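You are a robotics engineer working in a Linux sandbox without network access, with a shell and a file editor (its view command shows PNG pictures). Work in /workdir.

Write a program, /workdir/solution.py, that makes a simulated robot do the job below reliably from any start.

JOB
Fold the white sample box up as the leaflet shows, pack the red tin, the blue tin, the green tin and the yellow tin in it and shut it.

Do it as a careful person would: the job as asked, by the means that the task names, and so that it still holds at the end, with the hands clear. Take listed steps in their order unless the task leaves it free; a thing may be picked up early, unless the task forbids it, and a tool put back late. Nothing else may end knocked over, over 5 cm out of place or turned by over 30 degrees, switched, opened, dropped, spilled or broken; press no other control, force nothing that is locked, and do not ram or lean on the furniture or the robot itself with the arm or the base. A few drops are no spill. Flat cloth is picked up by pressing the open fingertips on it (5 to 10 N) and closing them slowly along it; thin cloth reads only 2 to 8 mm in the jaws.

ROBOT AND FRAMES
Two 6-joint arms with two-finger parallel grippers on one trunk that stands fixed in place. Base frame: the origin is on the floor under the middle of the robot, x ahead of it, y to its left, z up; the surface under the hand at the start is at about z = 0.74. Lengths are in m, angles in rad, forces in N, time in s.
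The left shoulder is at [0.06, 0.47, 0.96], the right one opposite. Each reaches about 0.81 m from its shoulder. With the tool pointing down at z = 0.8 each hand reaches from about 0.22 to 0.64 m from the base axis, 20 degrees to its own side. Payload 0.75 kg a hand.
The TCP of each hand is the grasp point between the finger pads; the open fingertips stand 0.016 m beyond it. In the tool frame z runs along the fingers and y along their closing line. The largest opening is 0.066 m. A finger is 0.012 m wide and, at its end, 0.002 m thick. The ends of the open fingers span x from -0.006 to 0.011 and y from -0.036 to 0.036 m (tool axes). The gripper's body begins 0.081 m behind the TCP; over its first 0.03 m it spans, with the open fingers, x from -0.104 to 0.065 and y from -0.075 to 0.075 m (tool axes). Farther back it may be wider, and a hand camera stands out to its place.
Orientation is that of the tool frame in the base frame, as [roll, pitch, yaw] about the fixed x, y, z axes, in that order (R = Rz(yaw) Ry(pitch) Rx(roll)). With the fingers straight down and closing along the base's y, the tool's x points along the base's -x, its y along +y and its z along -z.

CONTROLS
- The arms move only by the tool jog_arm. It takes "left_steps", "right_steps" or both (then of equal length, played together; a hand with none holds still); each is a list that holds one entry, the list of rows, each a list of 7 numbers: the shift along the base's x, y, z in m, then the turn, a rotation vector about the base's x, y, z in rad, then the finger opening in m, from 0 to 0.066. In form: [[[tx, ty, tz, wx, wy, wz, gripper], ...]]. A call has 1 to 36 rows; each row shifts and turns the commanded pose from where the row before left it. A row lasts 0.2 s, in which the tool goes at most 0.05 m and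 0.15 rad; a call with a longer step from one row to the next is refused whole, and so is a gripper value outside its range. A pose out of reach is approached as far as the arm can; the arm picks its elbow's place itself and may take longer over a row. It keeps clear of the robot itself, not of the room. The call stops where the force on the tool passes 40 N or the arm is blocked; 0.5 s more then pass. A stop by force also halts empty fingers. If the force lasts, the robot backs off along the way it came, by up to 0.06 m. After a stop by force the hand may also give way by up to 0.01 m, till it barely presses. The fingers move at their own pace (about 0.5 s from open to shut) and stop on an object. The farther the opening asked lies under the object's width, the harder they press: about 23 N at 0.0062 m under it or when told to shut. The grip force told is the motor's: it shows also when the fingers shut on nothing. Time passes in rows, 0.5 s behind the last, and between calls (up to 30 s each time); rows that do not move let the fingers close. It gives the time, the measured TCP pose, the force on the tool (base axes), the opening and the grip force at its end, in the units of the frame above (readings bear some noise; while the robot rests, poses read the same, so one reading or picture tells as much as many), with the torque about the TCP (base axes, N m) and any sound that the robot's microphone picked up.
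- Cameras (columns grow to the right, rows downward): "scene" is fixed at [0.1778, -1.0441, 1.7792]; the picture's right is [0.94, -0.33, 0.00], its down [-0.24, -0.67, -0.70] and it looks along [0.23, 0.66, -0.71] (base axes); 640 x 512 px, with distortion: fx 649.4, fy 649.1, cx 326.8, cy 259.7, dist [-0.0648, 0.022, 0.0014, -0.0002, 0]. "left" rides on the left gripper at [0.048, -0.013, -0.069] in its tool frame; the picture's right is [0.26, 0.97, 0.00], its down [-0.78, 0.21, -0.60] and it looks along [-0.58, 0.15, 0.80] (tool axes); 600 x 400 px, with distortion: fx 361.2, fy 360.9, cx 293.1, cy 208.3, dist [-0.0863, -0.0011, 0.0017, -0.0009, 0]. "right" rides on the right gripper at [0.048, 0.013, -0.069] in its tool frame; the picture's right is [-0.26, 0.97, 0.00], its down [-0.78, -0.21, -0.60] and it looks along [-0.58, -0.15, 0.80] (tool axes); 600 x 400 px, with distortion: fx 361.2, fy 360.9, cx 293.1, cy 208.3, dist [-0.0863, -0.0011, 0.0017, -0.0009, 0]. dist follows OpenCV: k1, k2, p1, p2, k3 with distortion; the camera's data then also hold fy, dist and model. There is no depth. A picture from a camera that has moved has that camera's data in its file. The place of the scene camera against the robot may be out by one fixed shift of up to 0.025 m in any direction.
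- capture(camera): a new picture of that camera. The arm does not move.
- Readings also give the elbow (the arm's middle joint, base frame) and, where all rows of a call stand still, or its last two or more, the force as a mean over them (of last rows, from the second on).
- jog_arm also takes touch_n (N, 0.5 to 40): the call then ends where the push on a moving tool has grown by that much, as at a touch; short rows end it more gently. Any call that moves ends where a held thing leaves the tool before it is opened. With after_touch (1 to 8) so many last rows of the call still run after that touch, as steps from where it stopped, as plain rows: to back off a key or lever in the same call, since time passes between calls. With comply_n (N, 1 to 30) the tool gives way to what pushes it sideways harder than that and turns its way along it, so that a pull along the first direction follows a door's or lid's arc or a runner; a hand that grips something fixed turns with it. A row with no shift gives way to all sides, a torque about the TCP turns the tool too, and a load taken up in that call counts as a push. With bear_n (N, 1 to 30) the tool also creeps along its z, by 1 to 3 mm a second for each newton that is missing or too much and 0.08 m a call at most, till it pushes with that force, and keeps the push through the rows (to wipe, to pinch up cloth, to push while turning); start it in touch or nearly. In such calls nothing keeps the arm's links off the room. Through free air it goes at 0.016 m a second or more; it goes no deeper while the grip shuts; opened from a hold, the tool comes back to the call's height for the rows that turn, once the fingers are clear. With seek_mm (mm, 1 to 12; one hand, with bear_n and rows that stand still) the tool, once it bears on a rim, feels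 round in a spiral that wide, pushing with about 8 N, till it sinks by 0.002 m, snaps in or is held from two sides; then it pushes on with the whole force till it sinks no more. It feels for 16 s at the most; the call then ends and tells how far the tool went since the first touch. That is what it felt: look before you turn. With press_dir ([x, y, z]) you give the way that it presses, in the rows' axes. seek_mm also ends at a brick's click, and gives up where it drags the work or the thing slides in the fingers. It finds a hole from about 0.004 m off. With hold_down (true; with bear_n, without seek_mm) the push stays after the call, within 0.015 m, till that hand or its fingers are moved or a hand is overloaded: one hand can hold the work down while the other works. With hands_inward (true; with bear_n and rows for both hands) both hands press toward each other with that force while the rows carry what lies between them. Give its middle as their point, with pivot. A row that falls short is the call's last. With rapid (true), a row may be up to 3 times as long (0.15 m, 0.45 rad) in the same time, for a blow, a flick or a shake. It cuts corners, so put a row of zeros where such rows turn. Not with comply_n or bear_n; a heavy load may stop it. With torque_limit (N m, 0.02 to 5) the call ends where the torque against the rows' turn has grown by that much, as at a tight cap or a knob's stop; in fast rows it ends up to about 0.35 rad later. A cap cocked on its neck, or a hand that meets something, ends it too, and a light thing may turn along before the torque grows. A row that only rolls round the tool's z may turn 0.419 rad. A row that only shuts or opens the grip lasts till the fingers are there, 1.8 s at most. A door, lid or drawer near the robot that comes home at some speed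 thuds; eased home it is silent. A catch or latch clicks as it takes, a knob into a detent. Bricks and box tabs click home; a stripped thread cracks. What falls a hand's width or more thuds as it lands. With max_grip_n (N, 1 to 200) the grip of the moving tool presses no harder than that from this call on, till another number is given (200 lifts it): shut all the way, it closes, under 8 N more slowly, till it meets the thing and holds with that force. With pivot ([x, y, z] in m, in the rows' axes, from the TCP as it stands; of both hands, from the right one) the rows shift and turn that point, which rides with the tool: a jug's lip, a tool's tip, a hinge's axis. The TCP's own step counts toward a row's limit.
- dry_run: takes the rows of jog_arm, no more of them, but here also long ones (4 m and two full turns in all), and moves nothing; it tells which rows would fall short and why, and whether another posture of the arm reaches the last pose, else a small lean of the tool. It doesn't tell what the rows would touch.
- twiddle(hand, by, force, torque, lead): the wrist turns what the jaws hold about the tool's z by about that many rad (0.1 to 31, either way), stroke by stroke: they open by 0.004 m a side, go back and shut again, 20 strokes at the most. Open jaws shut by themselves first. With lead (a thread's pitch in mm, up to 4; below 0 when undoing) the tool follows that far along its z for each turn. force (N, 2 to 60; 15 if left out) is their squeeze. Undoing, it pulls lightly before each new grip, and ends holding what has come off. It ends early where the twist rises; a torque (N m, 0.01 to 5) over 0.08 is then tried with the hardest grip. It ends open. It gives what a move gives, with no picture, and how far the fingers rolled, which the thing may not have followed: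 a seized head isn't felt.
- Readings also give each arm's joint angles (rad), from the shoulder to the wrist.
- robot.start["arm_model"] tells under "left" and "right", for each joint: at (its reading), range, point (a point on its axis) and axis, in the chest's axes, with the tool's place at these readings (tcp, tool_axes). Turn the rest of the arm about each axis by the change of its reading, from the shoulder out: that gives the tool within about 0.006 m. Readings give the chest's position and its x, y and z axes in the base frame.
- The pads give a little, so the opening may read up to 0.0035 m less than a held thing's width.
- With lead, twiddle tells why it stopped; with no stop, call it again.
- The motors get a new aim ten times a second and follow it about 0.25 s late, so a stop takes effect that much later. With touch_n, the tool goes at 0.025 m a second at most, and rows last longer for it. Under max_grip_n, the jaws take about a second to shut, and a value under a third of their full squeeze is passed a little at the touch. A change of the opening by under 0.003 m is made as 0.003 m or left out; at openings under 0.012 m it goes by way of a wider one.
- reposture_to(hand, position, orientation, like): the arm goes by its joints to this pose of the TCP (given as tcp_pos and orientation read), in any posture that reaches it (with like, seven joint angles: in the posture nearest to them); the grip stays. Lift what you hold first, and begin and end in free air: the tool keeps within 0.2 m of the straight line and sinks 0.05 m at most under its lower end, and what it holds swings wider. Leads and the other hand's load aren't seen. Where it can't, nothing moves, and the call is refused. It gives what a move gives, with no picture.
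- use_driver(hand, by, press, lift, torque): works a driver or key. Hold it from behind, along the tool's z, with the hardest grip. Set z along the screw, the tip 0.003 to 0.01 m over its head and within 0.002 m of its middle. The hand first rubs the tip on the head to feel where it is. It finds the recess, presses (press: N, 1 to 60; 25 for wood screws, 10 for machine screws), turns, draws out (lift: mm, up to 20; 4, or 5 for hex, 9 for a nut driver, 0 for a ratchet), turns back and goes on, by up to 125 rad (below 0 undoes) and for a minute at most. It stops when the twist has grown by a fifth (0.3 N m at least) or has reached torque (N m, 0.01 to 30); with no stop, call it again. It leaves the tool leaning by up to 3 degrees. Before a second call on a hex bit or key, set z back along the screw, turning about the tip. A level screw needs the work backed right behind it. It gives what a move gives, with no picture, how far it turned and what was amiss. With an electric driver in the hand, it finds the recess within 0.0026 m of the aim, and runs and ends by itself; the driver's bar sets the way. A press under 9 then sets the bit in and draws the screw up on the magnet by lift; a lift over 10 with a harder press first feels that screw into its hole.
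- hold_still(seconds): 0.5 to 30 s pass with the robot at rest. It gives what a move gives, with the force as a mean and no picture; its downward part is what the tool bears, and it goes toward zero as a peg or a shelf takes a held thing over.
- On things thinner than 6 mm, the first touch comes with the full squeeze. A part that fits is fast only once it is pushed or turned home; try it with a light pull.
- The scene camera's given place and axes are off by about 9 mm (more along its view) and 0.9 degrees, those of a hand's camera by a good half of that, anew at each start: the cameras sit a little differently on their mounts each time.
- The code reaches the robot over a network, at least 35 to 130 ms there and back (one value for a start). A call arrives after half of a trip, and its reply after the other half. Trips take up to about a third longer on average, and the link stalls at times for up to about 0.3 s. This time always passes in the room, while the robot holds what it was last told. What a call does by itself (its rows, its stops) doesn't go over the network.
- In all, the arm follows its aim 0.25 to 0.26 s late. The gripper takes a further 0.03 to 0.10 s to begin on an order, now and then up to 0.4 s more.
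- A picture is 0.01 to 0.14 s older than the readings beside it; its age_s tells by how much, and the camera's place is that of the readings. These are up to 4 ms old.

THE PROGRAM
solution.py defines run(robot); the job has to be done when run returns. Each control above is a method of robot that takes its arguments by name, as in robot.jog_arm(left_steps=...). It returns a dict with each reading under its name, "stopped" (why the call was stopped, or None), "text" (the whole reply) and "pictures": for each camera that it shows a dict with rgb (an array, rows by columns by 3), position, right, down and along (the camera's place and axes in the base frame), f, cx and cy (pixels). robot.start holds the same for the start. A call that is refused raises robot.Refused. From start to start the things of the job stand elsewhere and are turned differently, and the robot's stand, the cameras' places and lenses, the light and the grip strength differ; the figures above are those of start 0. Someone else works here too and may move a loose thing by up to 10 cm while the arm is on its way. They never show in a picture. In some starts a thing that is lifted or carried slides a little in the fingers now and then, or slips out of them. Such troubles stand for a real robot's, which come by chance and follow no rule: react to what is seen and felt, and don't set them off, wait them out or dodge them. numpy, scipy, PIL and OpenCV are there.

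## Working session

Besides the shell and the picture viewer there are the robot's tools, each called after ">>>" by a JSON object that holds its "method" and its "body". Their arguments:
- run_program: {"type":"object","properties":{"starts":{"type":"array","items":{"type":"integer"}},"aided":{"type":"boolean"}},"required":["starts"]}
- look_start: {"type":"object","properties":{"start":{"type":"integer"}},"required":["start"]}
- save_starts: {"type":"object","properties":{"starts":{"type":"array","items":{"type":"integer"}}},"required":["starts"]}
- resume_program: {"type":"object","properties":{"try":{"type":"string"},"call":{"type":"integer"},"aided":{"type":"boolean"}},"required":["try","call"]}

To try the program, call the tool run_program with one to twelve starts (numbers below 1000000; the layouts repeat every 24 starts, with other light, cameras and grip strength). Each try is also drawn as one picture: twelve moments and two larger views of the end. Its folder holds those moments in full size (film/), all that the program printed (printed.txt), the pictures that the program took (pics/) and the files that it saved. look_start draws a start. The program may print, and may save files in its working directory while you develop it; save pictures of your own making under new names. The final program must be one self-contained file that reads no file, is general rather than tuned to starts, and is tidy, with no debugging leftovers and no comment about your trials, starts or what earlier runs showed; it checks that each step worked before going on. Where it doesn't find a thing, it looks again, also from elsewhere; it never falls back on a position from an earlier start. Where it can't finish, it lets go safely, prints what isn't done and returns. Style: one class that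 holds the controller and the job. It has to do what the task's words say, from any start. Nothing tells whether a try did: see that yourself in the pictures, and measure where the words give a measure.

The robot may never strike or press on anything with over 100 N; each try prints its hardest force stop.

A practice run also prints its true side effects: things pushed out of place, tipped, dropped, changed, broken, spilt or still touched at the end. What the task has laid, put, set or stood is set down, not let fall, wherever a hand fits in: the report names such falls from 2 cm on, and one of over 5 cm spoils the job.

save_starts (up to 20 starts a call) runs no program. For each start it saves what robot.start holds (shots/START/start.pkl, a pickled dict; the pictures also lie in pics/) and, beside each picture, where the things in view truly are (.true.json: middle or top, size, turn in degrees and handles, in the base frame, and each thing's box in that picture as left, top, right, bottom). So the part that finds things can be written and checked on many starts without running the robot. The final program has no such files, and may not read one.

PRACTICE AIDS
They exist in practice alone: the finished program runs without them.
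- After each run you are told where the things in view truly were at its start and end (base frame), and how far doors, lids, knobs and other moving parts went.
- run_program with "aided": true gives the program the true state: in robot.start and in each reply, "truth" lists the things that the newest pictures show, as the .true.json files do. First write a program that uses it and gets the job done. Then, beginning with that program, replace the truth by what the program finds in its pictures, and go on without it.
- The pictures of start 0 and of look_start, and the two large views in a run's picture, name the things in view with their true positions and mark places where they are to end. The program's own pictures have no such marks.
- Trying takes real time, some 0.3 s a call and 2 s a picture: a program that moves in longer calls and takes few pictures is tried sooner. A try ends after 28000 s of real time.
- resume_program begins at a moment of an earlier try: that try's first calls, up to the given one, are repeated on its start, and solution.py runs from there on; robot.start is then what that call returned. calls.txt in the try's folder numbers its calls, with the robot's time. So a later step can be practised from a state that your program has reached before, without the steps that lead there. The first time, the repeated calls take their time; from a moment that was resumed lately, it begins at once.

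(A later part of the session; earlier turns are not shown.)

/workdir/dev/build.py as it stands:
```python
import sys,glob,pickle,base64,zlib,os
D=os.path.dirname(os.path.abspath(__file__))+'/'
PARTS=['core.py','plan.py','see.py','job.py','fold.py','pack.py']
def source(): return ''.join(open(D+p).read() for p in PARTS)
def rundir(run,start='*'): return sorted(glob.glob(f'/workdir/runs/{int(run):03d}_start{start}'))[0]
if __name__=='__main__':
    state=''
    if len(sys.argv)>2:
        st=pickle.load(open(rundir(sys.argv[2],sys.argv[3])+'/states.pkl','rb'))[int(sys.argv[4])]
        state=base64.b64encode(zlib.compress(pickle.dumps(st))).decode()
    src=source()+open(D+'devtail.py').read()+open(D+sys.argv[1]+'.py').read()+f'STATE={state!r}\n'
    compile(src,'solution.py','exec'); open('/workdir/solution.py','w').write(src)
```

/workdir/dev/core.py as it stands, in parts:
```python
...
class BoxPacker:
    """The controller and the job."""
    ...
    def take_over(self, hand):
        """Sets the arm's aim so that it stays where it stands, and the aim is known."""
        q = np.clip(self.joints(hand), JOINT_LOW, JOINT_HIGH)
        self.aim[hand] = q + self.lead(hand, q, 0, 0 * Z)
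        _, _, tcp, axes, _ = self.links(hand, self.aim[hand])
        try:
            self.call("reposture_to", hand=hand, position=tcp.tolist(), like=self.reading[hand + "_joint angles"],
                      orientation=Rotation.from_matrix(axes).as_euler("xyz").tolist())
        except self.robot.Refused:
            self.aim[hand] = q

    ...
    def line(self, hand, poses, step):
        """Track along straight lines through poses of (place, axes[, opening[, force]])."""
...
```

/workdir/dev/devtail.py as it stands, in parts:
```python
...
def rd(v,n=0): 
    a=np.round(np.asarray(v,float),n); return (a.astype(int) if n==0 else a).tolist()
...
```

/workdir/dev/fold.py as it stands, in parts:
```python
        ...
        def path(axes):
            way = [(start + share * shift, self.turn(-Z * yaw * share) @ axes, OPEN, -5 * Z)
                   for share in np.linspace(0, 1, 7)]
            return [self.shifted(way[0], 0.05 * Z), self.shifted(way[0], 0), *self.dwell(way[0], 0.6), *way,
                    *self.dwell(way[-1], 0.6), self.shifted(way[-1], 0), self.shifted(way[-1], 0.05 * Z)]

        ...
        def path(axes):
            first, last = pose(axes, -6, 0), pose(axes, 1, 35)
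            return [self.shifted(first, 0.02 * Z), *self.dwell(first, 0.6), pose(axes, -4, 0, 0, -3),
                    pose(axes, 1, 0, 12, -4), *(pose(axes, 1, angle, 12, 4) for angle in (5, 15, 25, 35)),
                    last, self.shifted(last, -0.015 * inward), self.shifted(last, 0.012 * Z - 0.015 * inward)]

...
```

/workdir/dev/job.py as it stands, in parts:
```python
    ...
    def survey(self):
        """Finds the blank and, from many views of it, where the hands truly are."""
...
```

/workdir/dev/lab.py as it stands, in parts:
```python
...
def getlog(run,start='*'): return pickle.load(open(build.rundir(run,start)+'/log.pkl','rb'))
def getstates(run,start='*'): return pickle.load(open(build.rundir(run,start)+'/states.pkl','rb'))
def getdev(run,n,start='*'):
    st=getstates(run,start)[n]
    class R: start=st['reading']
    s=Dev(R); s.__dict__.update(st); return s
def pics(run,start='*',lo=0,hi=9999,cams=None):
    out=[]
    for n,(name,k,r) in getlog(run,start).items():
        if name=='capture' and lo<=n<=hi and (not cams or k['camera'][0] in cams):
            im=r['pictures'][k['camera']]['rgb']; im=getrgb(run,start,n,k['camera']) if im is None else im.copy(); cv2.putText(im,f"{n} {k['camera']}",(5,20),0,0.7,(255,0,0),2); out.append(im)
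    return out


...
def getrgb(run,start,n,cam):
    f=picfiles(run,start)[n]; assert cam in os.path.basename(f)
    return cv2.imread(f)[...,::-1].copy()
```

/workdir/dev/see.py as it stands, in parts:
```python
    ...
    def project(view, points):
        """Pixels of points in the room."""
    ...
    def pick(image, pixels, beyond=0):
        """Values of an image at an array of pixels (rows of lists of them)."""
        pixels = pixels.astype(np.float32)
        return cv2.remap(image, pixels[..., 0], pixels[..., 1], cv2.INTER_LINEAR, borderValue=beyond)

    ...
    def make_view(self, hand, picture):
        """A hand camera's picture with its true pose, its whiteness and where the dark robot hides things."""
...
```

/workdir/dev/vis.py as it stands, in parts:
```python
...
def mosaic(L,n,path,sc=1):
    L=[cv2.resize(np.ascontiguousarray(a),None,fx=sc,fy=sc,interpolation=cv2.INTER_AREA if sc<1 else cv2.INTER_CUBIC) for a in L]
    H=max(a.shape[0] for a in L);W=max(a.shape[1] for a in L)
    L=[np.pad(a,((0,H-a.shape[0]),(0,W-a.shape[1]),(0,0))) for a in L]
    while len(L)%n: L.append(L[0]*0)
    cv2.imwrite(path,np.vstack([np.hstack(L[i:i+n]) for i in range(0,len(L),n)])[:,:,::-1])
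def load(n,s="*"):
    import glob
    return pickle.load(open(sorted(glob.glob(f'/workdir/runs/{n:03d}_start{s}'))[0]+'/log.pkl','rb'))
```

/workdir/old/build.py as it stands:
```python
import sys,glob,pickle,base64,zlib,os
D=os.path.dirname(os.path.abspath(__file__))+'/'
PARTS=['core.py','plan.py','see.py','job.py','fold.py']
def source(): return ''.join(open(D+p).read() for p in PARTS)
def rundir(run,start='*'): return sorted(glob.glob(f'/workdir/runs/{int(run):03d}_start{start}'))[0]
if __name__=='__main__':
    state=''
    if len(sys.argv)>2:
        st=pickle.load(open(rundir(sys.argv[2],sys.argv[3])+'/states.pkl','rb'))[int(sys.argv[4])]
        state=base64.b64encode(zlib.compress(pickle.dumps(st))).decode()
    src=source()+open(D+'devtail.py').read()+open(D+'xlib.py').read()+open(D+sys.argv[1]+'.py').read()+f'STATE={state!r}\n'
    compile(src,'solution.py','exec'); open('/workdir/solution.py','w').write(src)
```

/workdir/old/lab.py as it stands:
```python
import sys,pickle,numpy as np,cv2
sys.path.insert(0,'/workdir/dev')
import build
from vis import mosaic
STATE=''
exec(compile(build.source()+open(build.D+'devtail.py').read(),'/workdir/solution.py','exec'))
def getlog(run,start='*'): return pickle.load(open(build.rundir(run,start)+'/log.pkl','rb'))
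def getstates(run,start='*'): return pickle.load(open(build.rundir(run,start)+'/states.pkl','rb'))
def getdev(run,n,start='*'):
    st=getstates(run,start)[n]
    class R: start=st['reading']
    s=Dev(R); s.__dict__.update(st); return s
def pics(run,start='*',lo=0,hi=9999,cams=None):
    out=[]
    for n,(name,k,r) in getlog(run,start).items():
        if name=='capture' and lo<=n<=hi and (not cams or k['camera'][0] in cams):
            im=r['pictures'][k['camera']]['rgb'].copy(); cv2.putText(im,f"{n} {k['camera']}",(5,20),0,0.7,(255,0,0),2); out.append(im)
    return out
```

View /workdir/v/a.png

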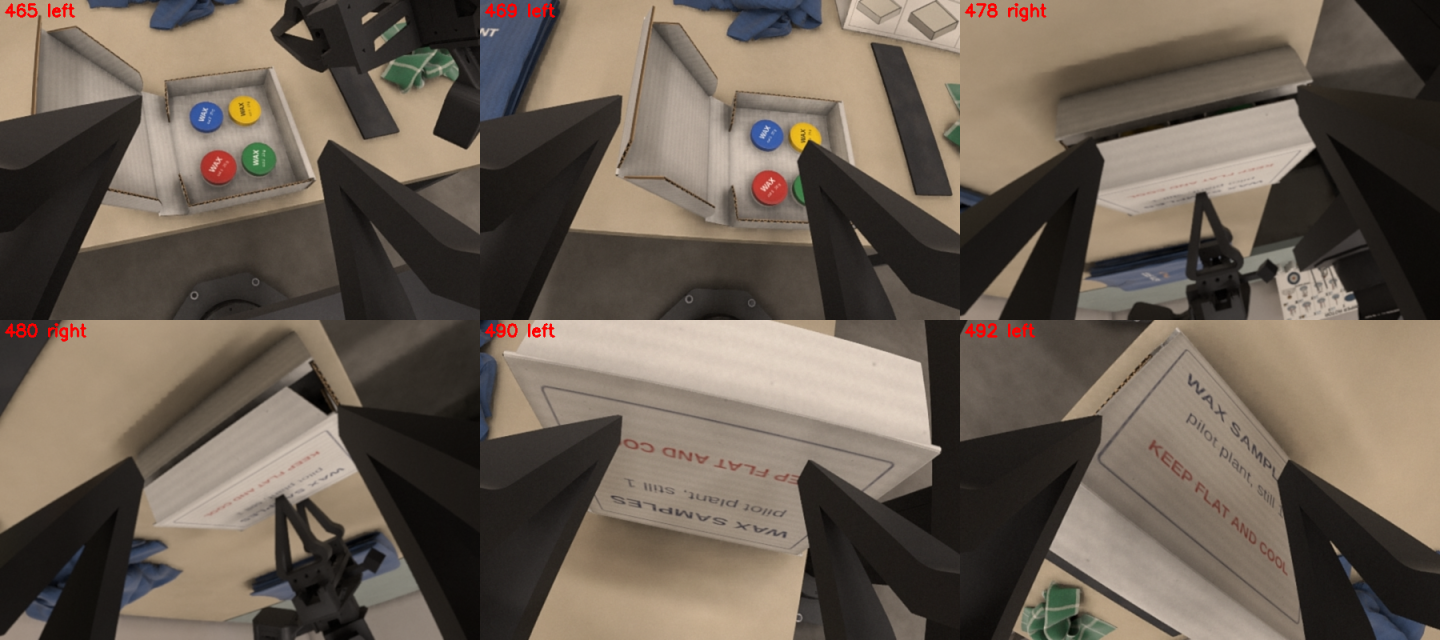

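```bash
cd /workdir
python3 - <<'E'
import sys; sys.path.insert(0,'dev')
from lab import *
P=pics(47,2)
mosaic([P[0],P[3],P[10],P[-4],P[-2],P[-1]],3,'v/a.png',0.9)
import json,glob
for k in range(24):
    T={t['name']:t for f in glob.glob(f'shots/{k}/pics/*.true.json') for t in (lambda j:j if isinstance(j,list) else j.get('things',j))(json.load(open(f)))}
    b=T['white sample box']; print(k,rd(b['centre'],4),round(b['yaw']),b.get('tilt'),[ (n,rd(t['centre'],2)) for n,t in T.items() if 'blue cloth' in n])
E
```

```text
0 [0.427, 0.019, 0.741] 24 0 []
1 [0.413, -0.017, 0.741] 22 0 []
2 [0.471, -0.059, 0.745] -4 2 []
3 [0.464, 0.0, 0.741] -12 0 []
4 [0.351, 0.042, 0.741] -1 0 []
5 [0.45, 0.019, 0.743] 19 0 []
6 [0.435, 0.025, 0.741] 12 0 []
7 [0.433, 0.072, 0.741] 1 0 []
8 [0.403, -0.034, 0.741] 12 0 []
9 [0.477, 0.01, 0.741] -22 0 []
10 [0.436, -0.008, 0.741] 18 0 []
11 [0.433, 0.001, 0.742] -27 0 []
12 [0.365, -0.014, 0.741] -7 0 []
13 [0.487, -0.006, 0.741] -3 0 []
14 [0.395, 0.016, 0.741] 19 0 []
15 [0.465, -0.024, 0.743] -5 0 []
16 [0.406, 0.062, 0.742] -45 0 []
17 [0.428, 0.016, 0.741] -15 0 []
18 [0.467, 0.011, 0.741] 6 0 []
19 [0.467, 0.016, 0.741] -5 0 []
20 [0.436, -0.022, 0.742] -23 0 []
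21 [0.393, -0.001, 0.741] 13 0 []
22 [0.439, 0.02, 0.745] -29 1 []
23 [0.377, -0.001, 0.741] -21 0 []
```

View /workdir/v/a.png

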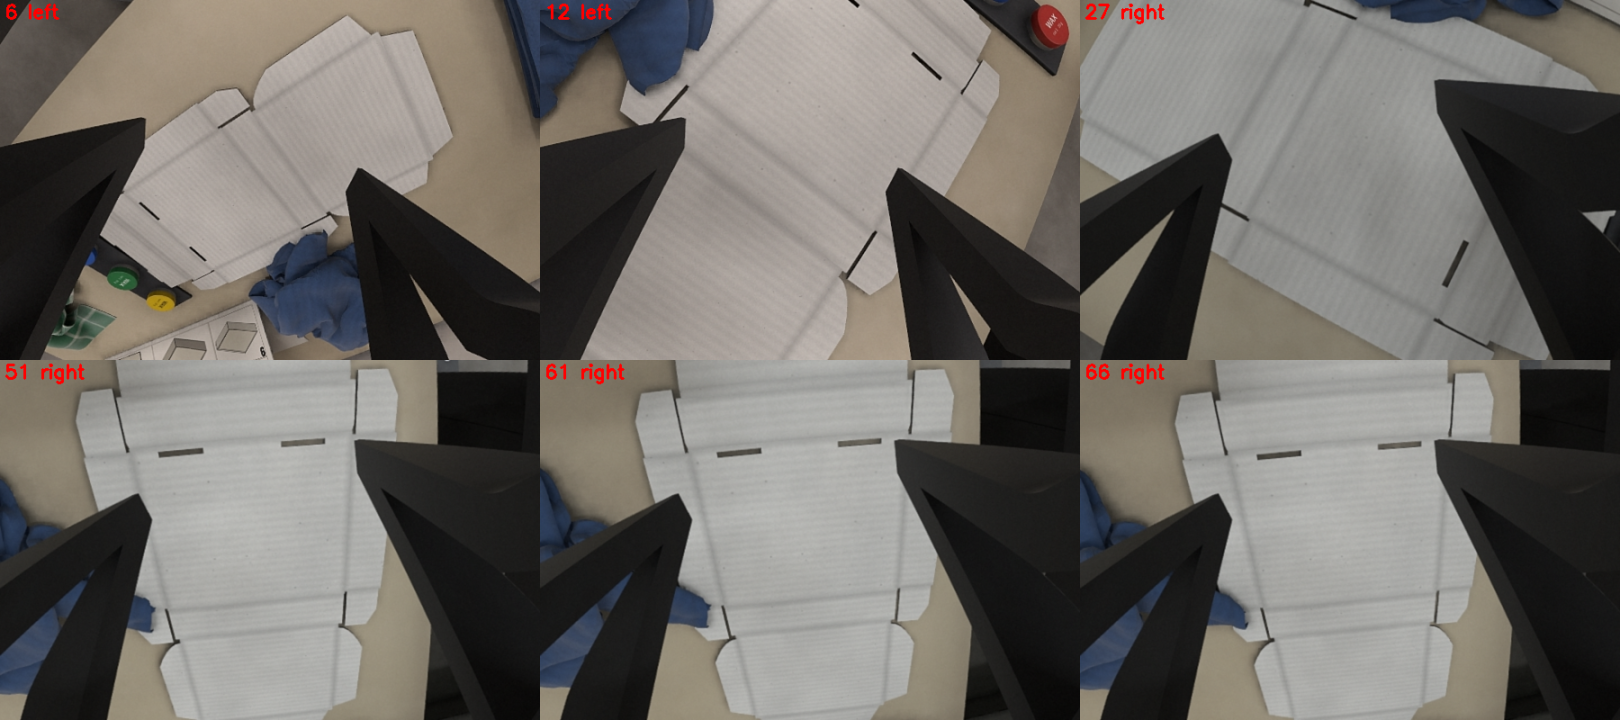

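```bash
cd /workdir && python3 - <<'E'
import sys; sys.path.insert(0,'dev')
from lab import *
L=getlog(47,2); S=getstates(47,2)
s=getdev(47,42,2)
out=[]
def top(s,n,x0,x1,y0,y1,res=0.0005):
    name,k,r=L[n]; h=k['camera']; s.reading=S[n]['reading']
    v=s.make_view(h,dict(r['pictures'][h],rgb=getrgb(47,2,n,h)))
    xs,ys=np.meshgrid(np.arange(x0,x1,res),np.arange(y1,y0,-res))
    im=s.pick(v['rgb'],s.project(v,np.stack([xs,ys,xs*0+.744],-1)))
    cv2.putText(im,f'{n}',(5,20),0,.7,(255,0,0),2); return im
for n,(name,k,r) in L.items():
    if name=='capture': out.append(top(s,n,.48,.70,-.08,.14,.0008))
mosaic(out,6,'v/a.png',1)
E
```

```text
(no output)
```

View /workdir/v/a.png

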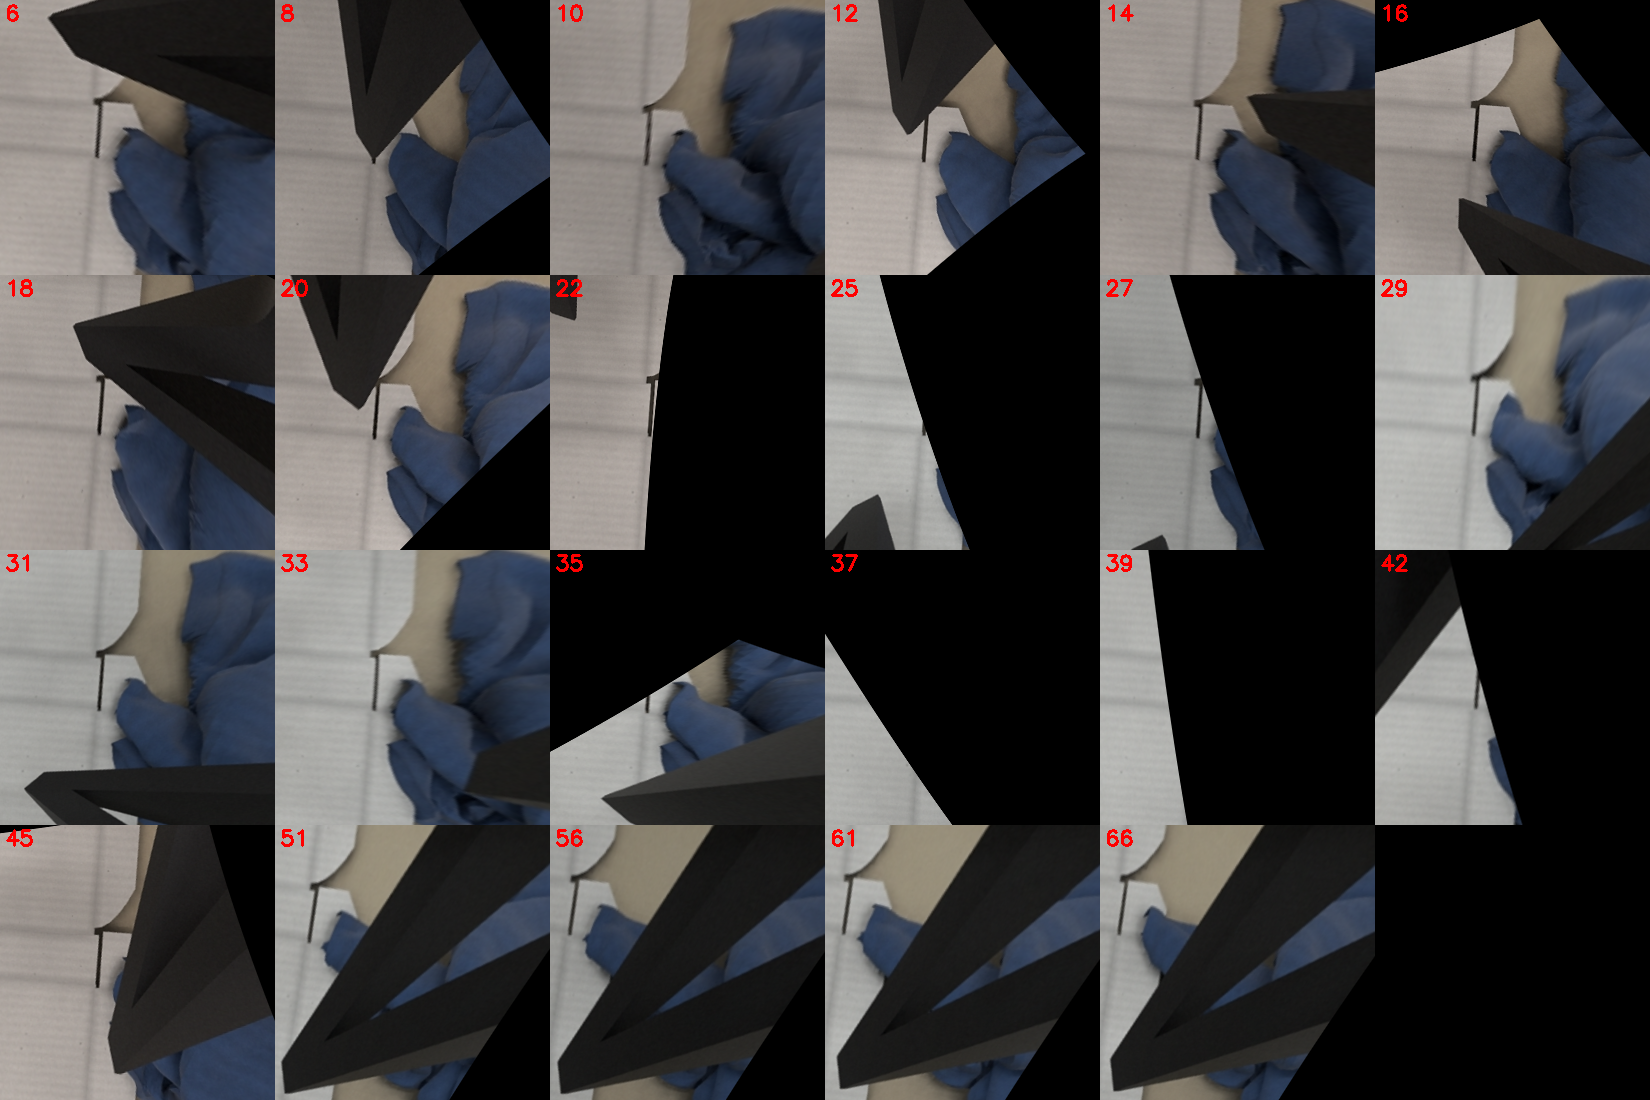

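View /workdir/runs/047_start2/film.png

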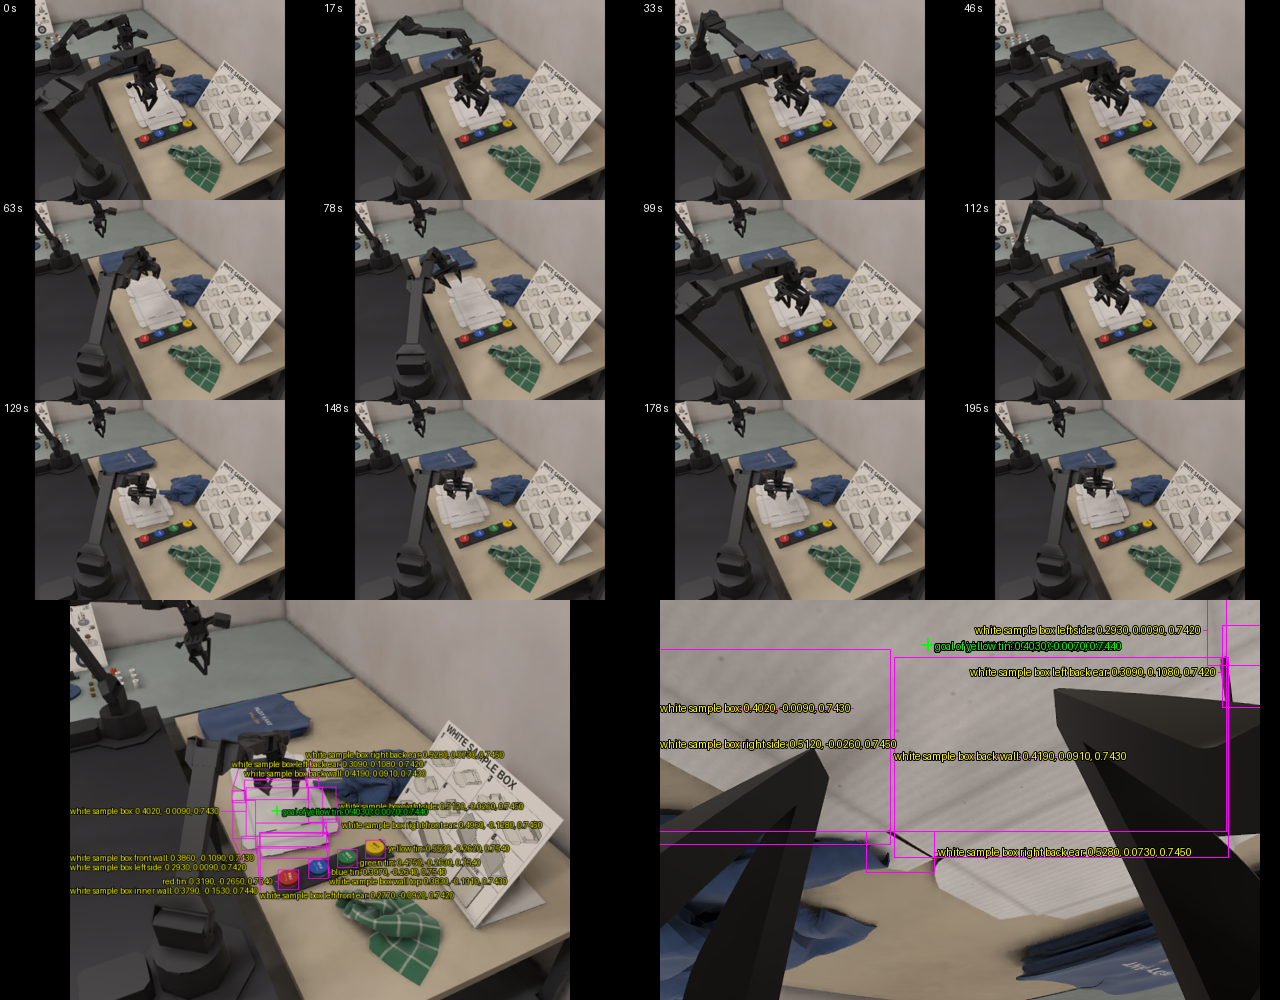

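```bash
cd /workdir && python3 - <<'E'
import sys; sys.path.insert(0,'dev')
from lab import *
out=[]
for k in (2,5,11,15,16,20,22,9):
    st=pickle.load(open(f'shots/{k}/start.pkl','rb'))
    ims=[]
    for c in ('scene','left'):
        p=st['pictures'][c]; v=dict(p,pose=(np.array(p['position']),np.column_stack([p['right'],p['down'],p['along']])))
        xs,ys=np.meshgrid(np.arange(.25,.78,.0025),np.arange(.42,-.3,-.0025))
        im=BoxPacker.pick(p['rgb'],BoxPacker.project(v,np.stack([xs,ys,xs*0+.744],-1)))
        cv2.line(im,(int((.535-.25)/.0025),0),(int((.535-.25)/.0025),400),(255,0,0),1)
        cv2.putText(im,f'{k}',(5,20),0,.7,(255,0,0),2); ims.append(im)
    out.append(np.hstack(ims))
mosaic(out,4,'v/a.png',1)
E
```

```text
(no output)
```

View /workdir/v/a.png

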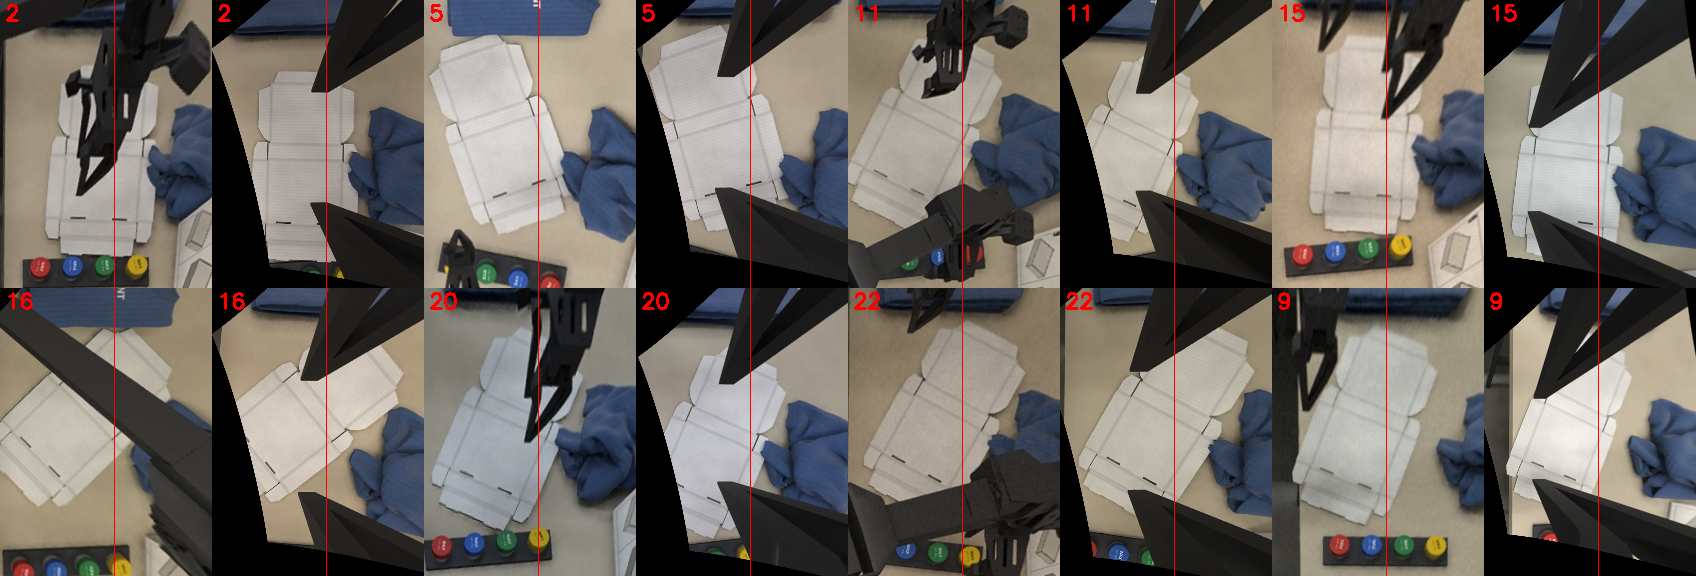

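```bash
cd /workdir && awk -F: '$1>=46 && $1<=180' runs/047_start7/notes.txt | grep -v -e '<travel' -e snap -e take_over -e '<hold' | sed -E 's/ t0//' | cut -c1-170
```

```text
46: STEP 2 lift_side('right',) 88 10
52: l[-30, -51, 4] e[14, 18, -48] g66 F19 box [408, 22, 741] y0  <slide_box
53: l[-44, -69, 53] e[1, 0, 1] g66 F9 box [400, 6, 742] y-1  <slide_box
62: l[2, -51, 5] e[2, -2, 3] g0 F21 r[106, -50, 36] e[0, 1, -4] g66 F12 box [399, 4, 741] y-1 sR=10 <pry_side
63: l[2, -51, 5] e[2, -2, 3] g0 F22 r[107, -50, 39] e[0, 1, -1] g66 F9 box [399, 4, 741] y-1 sR=10 <pry_side
67: STEP 3 lift_side('left',) 151 11
72: l[2, -50, 5] e[2, -2, 3] g0 F24 r[-108, -51, 32] e[-2, -1, -7] g66 F14 box [399, 4, 741] y-1 sL=6 sR=10 <pry_side
73: l[3, -50, 5] e[2, -2, 3] g0 F24 r[-109, -51, 37] e[-3, -1, -3] g66 F9 box [399, 4, 741] y-1 sL=6 sR=10 <pry_side
80: l[3, -50, 5] e[2, -2, 3] g0 F25 r[-108, -51, 32] e[-2, 0, -8] g66 F16 box [400, 4, 741] y-1 sL=12 sR=10 <pry_side
81: l[3, -51, 5] e[2, -3, 3] g0 F25 r[-109, -52, 36] e[-3, -1, -4] g66 F11 box [400, 4, 741] y-1 sL=12 sR=10 <pry_side
86: STEP 4 fold_side('right',) 224 12
88: l[1, -48, 72] e[1, 0, 0] g0 F8 box [399, 4, 742] y-1 sL=12 sR=10 <lift_off
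100: l[2, -5, 5] e[3, -3, 3] g0 F23 r[50, -43, 32] e[-35, 2, -25] g66 F17 box [400, 2, 741] y-2 sL=12 sR=112 <sweep_side
101: l[2, -5, 5] e[3, -3, 3] g0 F21 r[83, -46, 54] e[-2, -1, -3] g66 F9 box [401, 2, 741] y-2 sL=12 sR=63 <sweep_side
109: l[1, -4, 5] e[3, -3, 3] g0 F22 r[54, -41, 16] e[-36, 0, -49] g21 F26 box [400, 2, 741] y-2 sL=12 sR=158 beR=-71 feR=-65 <crease_side
110: l[1, -4, 5] e[3, -3, 3] g0 F22 r[87, -41, 42] e[-3, 0, -23] g28 F8 box [400, 2, 741] y-2 sL=12 sR=93 beR=-40 feR=-36 <crease_side
111: l[1, -4, 5] e[3, -3, 3] g0 F22 r[89, -41, 64] e[-1, 0, -1] g28 F11 box [400, 2, 741] y-2 sL=12 sR=93 beR=-40 feR=-36 <crease_side
116: STEP 5 fold_side('left',) 340 14
121: l[1, -3, 5] e[3, -3, 3] g0 F22 r[-60, -43, 31] e[26, 2, -26] g66 F14 box [401, 2, 741] y-2 sL=94 sR=93 beR=-40 feR=-36 <sweep_side
122: l[1, -4, 5] e[3, -3, 3] g0 F22 r[-88, -46, 54] e[-3, -1, -3] g66 F10 box [401, 2, 741] y-2 sL=63 sR=93 beR=-40 feR=-36 <sweep_side
129: l[2, -3, 5] e[4, -3, 3] g0 F2 r[-59, -40, 23] e[31, 1, -41] g21 F7 box [402, 2, 741] y-2 sL=143 feL=-21 beL=-21 sR=93 beR=-40 feR=-36 <crease_side
132: l[3, -5, 7] e[1, -1, 1] g0 F6 r[-62, -54, 70] e[1, 0, -1] g35 F17 box [421, 5, 742] y1 sL=78 feL=-6 beL=-6 sR=93 beR=-40 feR=-36 <back_off
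133: l[-2, 22, 47] e[0, 1, 0] g0 F16 box [421, 5, 742] y1 sL=78 feL=-6 beL=-6 sR=93 beR=-40 feR=-36 <back_off
140: l[-31, -2, 14] e[0, 0, -38] g66 F20 box [395, 3, 742] y0 sL=78 feL=-6 beL=-6 sR=93 beR=-40 feR=-36 <slide_box
141: l[-31, -3, 53] e[0, -1, 1] g66 F8 box [395, 3, 742] y0 sL=78 feL=-6 beL=-6 sR=93 beR=-40 feR=-36 <slide_box
150: l[4, -2, 6] e[4, 0, 4] g0 F2 r[-57, -40, 23] e[33, 0, -42] g20 F8 box [398, 2, 741] y-1 sL=146 feL=-28 beL=-28 sR=93 beR=-40 feR=-36 <crease_side
153: l[5, -3, 7] e[1, 0, 0] g0 F8 r[-60, -56, 68] e[0, 0, -1] g35 F16 box [416, 7, 742] y2 sL=83 feL=-10 beL=-10 sR=93 beR=-40 feR=-36 <back_off
154: l[0, 22, 46] e[0, 0, -1] g0 F17 box [416, 8, 742] y2 sL=83 feL=-10 beL=-10 sR=93 beR=-40 feR=-36 <back_off
161: l[-27, -3, 12] e[-1, 2, -40] g66 F12 box [396, 5, 742] y1 sL=83 feL=-10 beL=-10 sR=93 beR=-40 feR=-36 <slide_box
162: l[-27, -5, 52] e[0, -1, 0] g66 F8 box [396, 5, 742] y1 sL=83 feL=-10 beL=-10 sR=93 beR=-40 feR=-36 <slide_box
172: l[1, -3, 5] e[3, -1, 3] g0 F24 r[-53, -41, 16] e[37, 0, -49] g21 F22 box [398, 3, 741] y1 sL=160 feL=-76 beL=-76 sR=93 beR=-40 feR=-36 <crease_side
173: l[1, -3, 5] e[3, -1, 3] g0 F25 r[-90, -40, 55] e[0, 1, -9] g28 F8 box [398, 3, 741] y1 sL=95 feL=-43 beL=-43 sR=93 beR=-40 feR=-36 <crease_side
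174: l[1, -3, 5] e[3, -1, 3] g0 F25 r[-91, -41, 62] e[-1, 0, -2] g28 F9 box [398, 3, 741] y1 sL=95 feL=-43 beL=-43 sR=93 beR=-40 feR=-36 <crease_side
179: STEP 6 fold_ear('back', 'right') 545 17
```

```bash
cd /workdir
awk -F: '$1>=179 && $1<=412' runs/047_start7/notes.txt | grep -v -e '<travel' -e snap -e take_over -e '<hold' -e lift_off | sed -E 's/ t0//; s/ [a-zA-Z]+\?=-?[0-9]+//g' | awk -F: '{ if ($1>276) { gsub(/ (sL|sR|feL|feR|beL|beR|front|rim|inner)=-?[0-9]+/,"") } print }' | cut -c1-190
```

```text
179: STEP 6 fold_ear('back', 'right') 545 17
192: l[76, 60, 30] e[11, -21, -29] g2 F26 r[31, -57, 5] e[2, 2, 3] g0 F25 box [399, 6, 741] y1 sL=95 feL=-43 sR=89 beR=141 feR=-36 <turn_ear
193: l[67, 81, 35] e[3, 0, -24] g30 F12 r[31, -57, 5] e[2, 2, 3] g0 F25 box [400, 6, 741] y1 sL=95 feL=-43 sR=90 beR=85 feR=-36 <turn_ear
194: l[66, 82, 58] e[1, 2, -1] g30 F8 r[31, -57, 5] e[2, 2, 3] g0 F26 box [400, 6, 741] y1 sL=95 feL=-43 sR=90 beR=85 feR=-36 <turn_ear
198: STEP 7 fold_ear('back', 'left') 614 18
202: l[-80, 57, 32] e[-15, -24, -27] g2 F14 r[31, -58, 5] e[3, 2, 3] g0 F23 box [399, 6, 741] y2 sL=85 feL=-43 beL=141 sR=90 beR=84 feR=-36 <turn_ear
203: l[-64, 82, 33] e[1, 1, -26] g30 F8 r[31, -58, 5] e[3, 2, 3] g0 F23 box [399, 6, 741] y2 sL=90 beL=85 sR=90 beR=84 feR=-36 <turn_ear
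204: l[-64, 82, 58] e[1, 1, -1] g30 F10 r[31, -58, 5] e[3, 2, 3] g0 F23 box [399, 6, 741] y2 sL=90 feL=-43 beL=85 sR=90 beR=84 feR=-36 <turn_ear
208: STEP 8 fold_ear('front', 'right') 663 19
220: l[32, 62, 5] e[4, -2, 3] g0 F23 r[79, -55, 28] e[14, 25, -31] g2 F33 box [402, 3, 742] y2 sL=90 beL=85 sR=90 beR=84 feR=147 <turn_ear
221: l[33, 62, 5] e[4, -2, 3] g0 F23 r[65, -81, 36] e[0, 0, -23] g30 F9 box [402, 3, 742] y2 sL=90 beL=85 sR=90 beR=84 feR=85 <turn_ear
222: l[33, 62, 5] e[4, -2, 3] g0 F23 r[65, -81, 57] e[0, -1, -2] g30 F8 box [402, 3, 742] y2 sL=90 beL=85 sR=90 beR=84 feR=85 <turn_ear
226: STEP 9 fold_ear('front', 'left') 715 20
230: l[31, 61, 6] e[3, -3, 4] g0 F20 r[-77, -56, 31] e[-12, 25, -28] g2 F12 box [401, 1, 742] y2 sL=87 feL=141 beL=84 sR=90 beR=84 <turn_ear
231: l[31, 61, 5] e[3, -3, 3] g0 F22 r[-64, -81, 34] e[1, 0, -25] g30 F7 box [401, 1, 742] y2 sL=89 feL=84 beL=84 sR=90 beR=84 feR=85 <turn_ear
232: l[31, 61, 5] e[3, -3, 3] g0 F22 r[-64, -81, 57] e[1, -1, -2] g30 F8 box [401, 1, 742] y2 sL=89 feL=84 beL=84 sR=90 beR=84 <turn_ear
236: STEP 10 fold_front 755 21
247: l[2, 50, 5] e[4, -1, 3] g0 F26 r[4, -110, 37] e[0, 21, -6] g66 F20 box [402, 1, 741] y2 sL=89 feL=84 beL=84 rim=44 inner=16 sR=90 beR=84 feR=85 <pry_front
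248: l[2, 50, 5] e[4, -2, 3] g0 F23 r[4, -131, 42] e[0, 1, 0] g66 F18 box [402, 0, 741] y2 sL=89 feL=84 beL=84 rim=22 inner=3 sR=90 beR=84 feR=85 <pry_front
254: l[2, 51, 5] e[4, -2, 3] g0 F26 r[0, -73, 75] e[0, 35, -39] g36 F17 box [403, 0, 741] y2 sL=88 feL=87 beL=84 front=66 rim=37 inner=9 sR=89 beR=84 feR=88 <raise_front
255: l[2, 50, 5] e[5, -2, 3] g0 F24 r[0, -108, 80] e[0, 0, -35] g36 F9 box [403, 0, 741] y2 sL=88 feL=85 beL=84 front=47 rim=22 inner=4 sR=89 beR=84 feR=86 <raise_front
256: l[2, 50, 5] e[5, -2, 3] g0 F24 r[0, -108, 112] e[0, 0, -2] g36 F9 box [403, 0, 741] y2 sL=88 feL=84 beL=84 front=45 rim=22 inner=4 sR=89 beR=84 feR=85 <raise_front
262: l[2, 50, 5] e[5, -2, 3] g0 F21 r[1, -68, 27] e[1, 10, 20] g37 F16 box [403, 0, 741] y2 sL=89 feL=90 beL=84 front=90 rim=92 inner=13 sR=89 beR=84 feR=90 <roll_front
263: l[2, 50, 6] e[5, -2, 4] g0 F5 r[2, -69, 23] e[2, 9, 16] g28 F2 box [403, 0, 741] y2 sL=90 feL=90 beL=84 front=88 rim=97 inner=33 sR=90 beR=84 feR=90 <roll_front
263: 263 STOP row 4 (right hand): the held thing left the tool;
266: l[2, 50, 6] e[5, -2, 4] g0 F22 r[1, -73, 10] e[1, 5, 3] g18 F26 box [403, 0, 741] y2 sL=90 feL=89 beL=84 front=88 rim=82 inner=82 sR=90 beR=84 feR=89 <roll_front
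267: l[2, 50, 5] e[5, -2, 3] g0 F22 r[1, -77, 10] e[1, 1, 3] g8 F21 box [403, 0, 741] y2 sL=90 feL=90 beL=84 front=90 rim=71 inner=109 sR=90 beR=84 feR=90 <lock_front
268: r[1, -77, 10] e[1, 1, 3] g9 F15 box [403, 0, 741] y2 sL=90 feL=90 beL=84 front=90 rim=72 inner=108 sR=90 beR=84 feR=90 <lock_front
269: r[0, -77, 3] e[0, 1, 0] g9 F14 box [403, 0, 741] y2 sL=90 feL=90 beL=84 front=90 rim=81 inner=99 sR=90 beR=84 feR=90 <lock_front
270: r[0, -77, 3] e[0, 1, 0] g9 F20 box [403, 0, 741] y2 sL=90 feL=90 beL=84 front=90 rim=81 inner=99 sR=90 beR=84 feR=90 <lock_front
271: r[0, -84, 6] e[0, -5, -1] g30 F19 box [403, 0, 741] y2 sL=90 feL=90 beL=84 front=89 rim=81 inner=98 sR=90 beR=84 feR=90 <lock_front
276: STEP 11 fold_back 888 22
283: r[-13, -4, 35] e[0, -1, -17] g66 F9 box [394, -3, 742] y1 <slide_box
284: r[-13, -4, 50] e[0, -1, -2] g66 F8 box [394, -3, 742] y1 <slide_box
293: l[0, 273, 28] e[0, 5, -3] g66 F14 r[0, 14, 4] e[0, 2, 2] g0 F28 box [394, -2, 741] y1 back=2 lid=3 <pry_lid
294: l[1, 103, 188] e[1, -22, -20] g66 F15 r[0, 13, 4] e[0, 2, 2] g0 F24 box [395, -3, 741] y1 flap=2 <pry_lid
295: l[0, 124, 206] e[0, -1, -2] g66 F20 r[0, 13, 4] e[0, 2, 2] g0 F25 box [395, -3, 741] y1 <pry_lid
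302: l[0, 86, 177] e[0, -121, -23] g2 F30 r[0, 14, 5] e[0, 2, 3] g0 F24 box [395, -2, 741] y1 back=64 flap=1 lid=31 <pull_lid
303: l[1, 186, 159] e[1, -21, -41] g50 F8 r[0, 14, 4] e[1, 2, 2] g0 F22 box [395, -2, 741] y1 back=29 flap=1 lid=37 <pull_lid
304: l[1, 207, 198] e[1, 0, -2] g50 F8 r[0, 14, 4] e[1, 2, 2] g0 F23 box [395, -2, 741] y1 back=29 flap=1 <pull_lid
312: l[3, 106, 23] e[3, -154, -67] g0 F10 r[0, 14, 4] e[1, 3, 2] g0 F25 box [395, -2, 741] y1 back=54 lid=45 <push_back
313: l[0, 155, 43] e[0, -105, -47] g0 F14 r[0, 14, 5] e[1, 3, 3] g0 F23 box [395, -2, 741] y1 back=44 lid=26 <push_back
314: l[-1, 260, 88] e[-1, 0, -2] g0 F13 r[0, 14, 5] e[1, 3, 3] g0 F24 box [395, -2, 741] y1 back=44 <push_back
320: STEP 12 fold_wing('right',) 1090 25
326: l[75, 139, 147] e[-20, -3, -49] g2 F19 r[0, 14, 5] e[1, 3, 3] g0 F22 box [395, -2, 741] y1 back=41 flap=-6 lid=29 wR=128 <twist
327: l[97, 143, 194] e[2, 1, -2] g30 F8 r[-1, 14, 5] e[0, 3, 3] g0 F21 box [395, -1, 741] y1 back=43 wR=72 <twist
334: l[74, 127, 146] e[-29, -44, -16] g20 F3 r[-2, 15, 5] e[-2, 5, 3] g0 F21 box [393, 0, 741] y3 back=46 flap=-1 wR=129 <clip_wing
335: l[103, 171, 160] e[1, 0, -2] g41 F21 r[-2, 15, 5] e[-2, 5, 3] g0 F21 box [393, 0, 741] y3 back=45 wR=87 <clip_wing
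343: l[77, 121, 146] e[-24, -24, -26] g34 F5 r[-1, 14, 5] e[-2, 5, 3] g0 F21 box [393, 1, 741] y3 back=46 flap=-1 wR=114 <clip_wing
344: l[101, 145, 172] e[0, 0, 0] g42 F11 r[-1, 14, 5] e[-2, 5, 3] g0 F22 box [393, 1, 741] y3 back=45 flap=-1 wR=99 <clip_wing
350: STEP 13 fold_wing('left',) 1273 30
355: l[-74, 120, 152] e[21, 2, -47] g2 F15 r[0, 14, 5] e[-2, 5, 3] g0 F22 box [393, 1, 741] y3 back=46 wL=128 flap=-4 lid=32 <twist
356: l[-96, 118, 195] e[-1, 0, -4] g30 F7 r[0, 14, 5] e[-2, 5, 3] g0 F22 box [393, 1, 741] y3 back=45 wL=72 flap=-1 <twist
363: l[-78, 120, 144] e[24, -28, -27] g35 F14 r[2, 13, 5] e[0, 5, 3] g0 F20 box [394, 0, 741] y1 back=46 wL=93 flap=-1 <clip_wing
364: l[-102, 148, 168] e[1, 0, -3] g39 F11 r[2, 13, 5] e[0, 5, 3] g0 F21 box [394, 0, 741] y1 back=45 wL=87 flap=-1 <clip_wing
371: l[-78, 120, 144] e[24, -24, -28] g35 F10 r[0, 13, 5] e[1, 5, 3] g0 F22 box [395, 0, 741] y1 back=45 wL=97 flap=-1 lid=33 <clip_wing
372: l[-100, 144, 169] e[1, 0, -3] g42 F14 r[0, 13, 5] e[1, 5, 3] g0 F21 box [395, 0, 741] y1 back=45 wL=89 <clip_wing
378: STEP 14 fold_flap 1428 33
384: l[0, 224, 123] e[0, 59, -82] g2 F15 r[0, 14, 5] e[1, 5, 3] g0 F22 box [395, 0, 741] y1 back=23 flap=102 lid=18 <twist
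385: l[0, 166, 205] e[0, 0, -1] g30 F21 r[0, 14, 5] e[1, 4, 3] g0 F21 box [395, 0, 741] y1 back=34 flap=56 <twist
391: STEP 15 clear 1496 34
394: STEP 16 pack_tin('red',) 1506 34
401: r[-1, -237, 11] e[-1, 1, 1] g46 F7 box [394, -1, 741] y1 wL=89 flap=56 <pick_tin
402: r[-3, -238, 32] e[-3, 0, -1] g46 F10 box [394, -1, 741] y1 wL=89 flap=56 <put_tin
405: r[-41, 31, 32] e[-1, 0, 0] g46 F20 box [394, -1, 741] y1 back=34 wL=89 lid=24 <put_tin
406: r[-42, 32, 9] e[-2, 1, 3] g46 F9 box [394, -1, 741] y1 back=34 wL=89 <put_tin
407: r[-42, 30, 65] e[-2, -1, -1] g57 F8 box [394, -1, 741] y1 back=34 wL=89 lid=24 <let_tin_go
412: STEP 17 pack_tin('blue',) 1540 35
```

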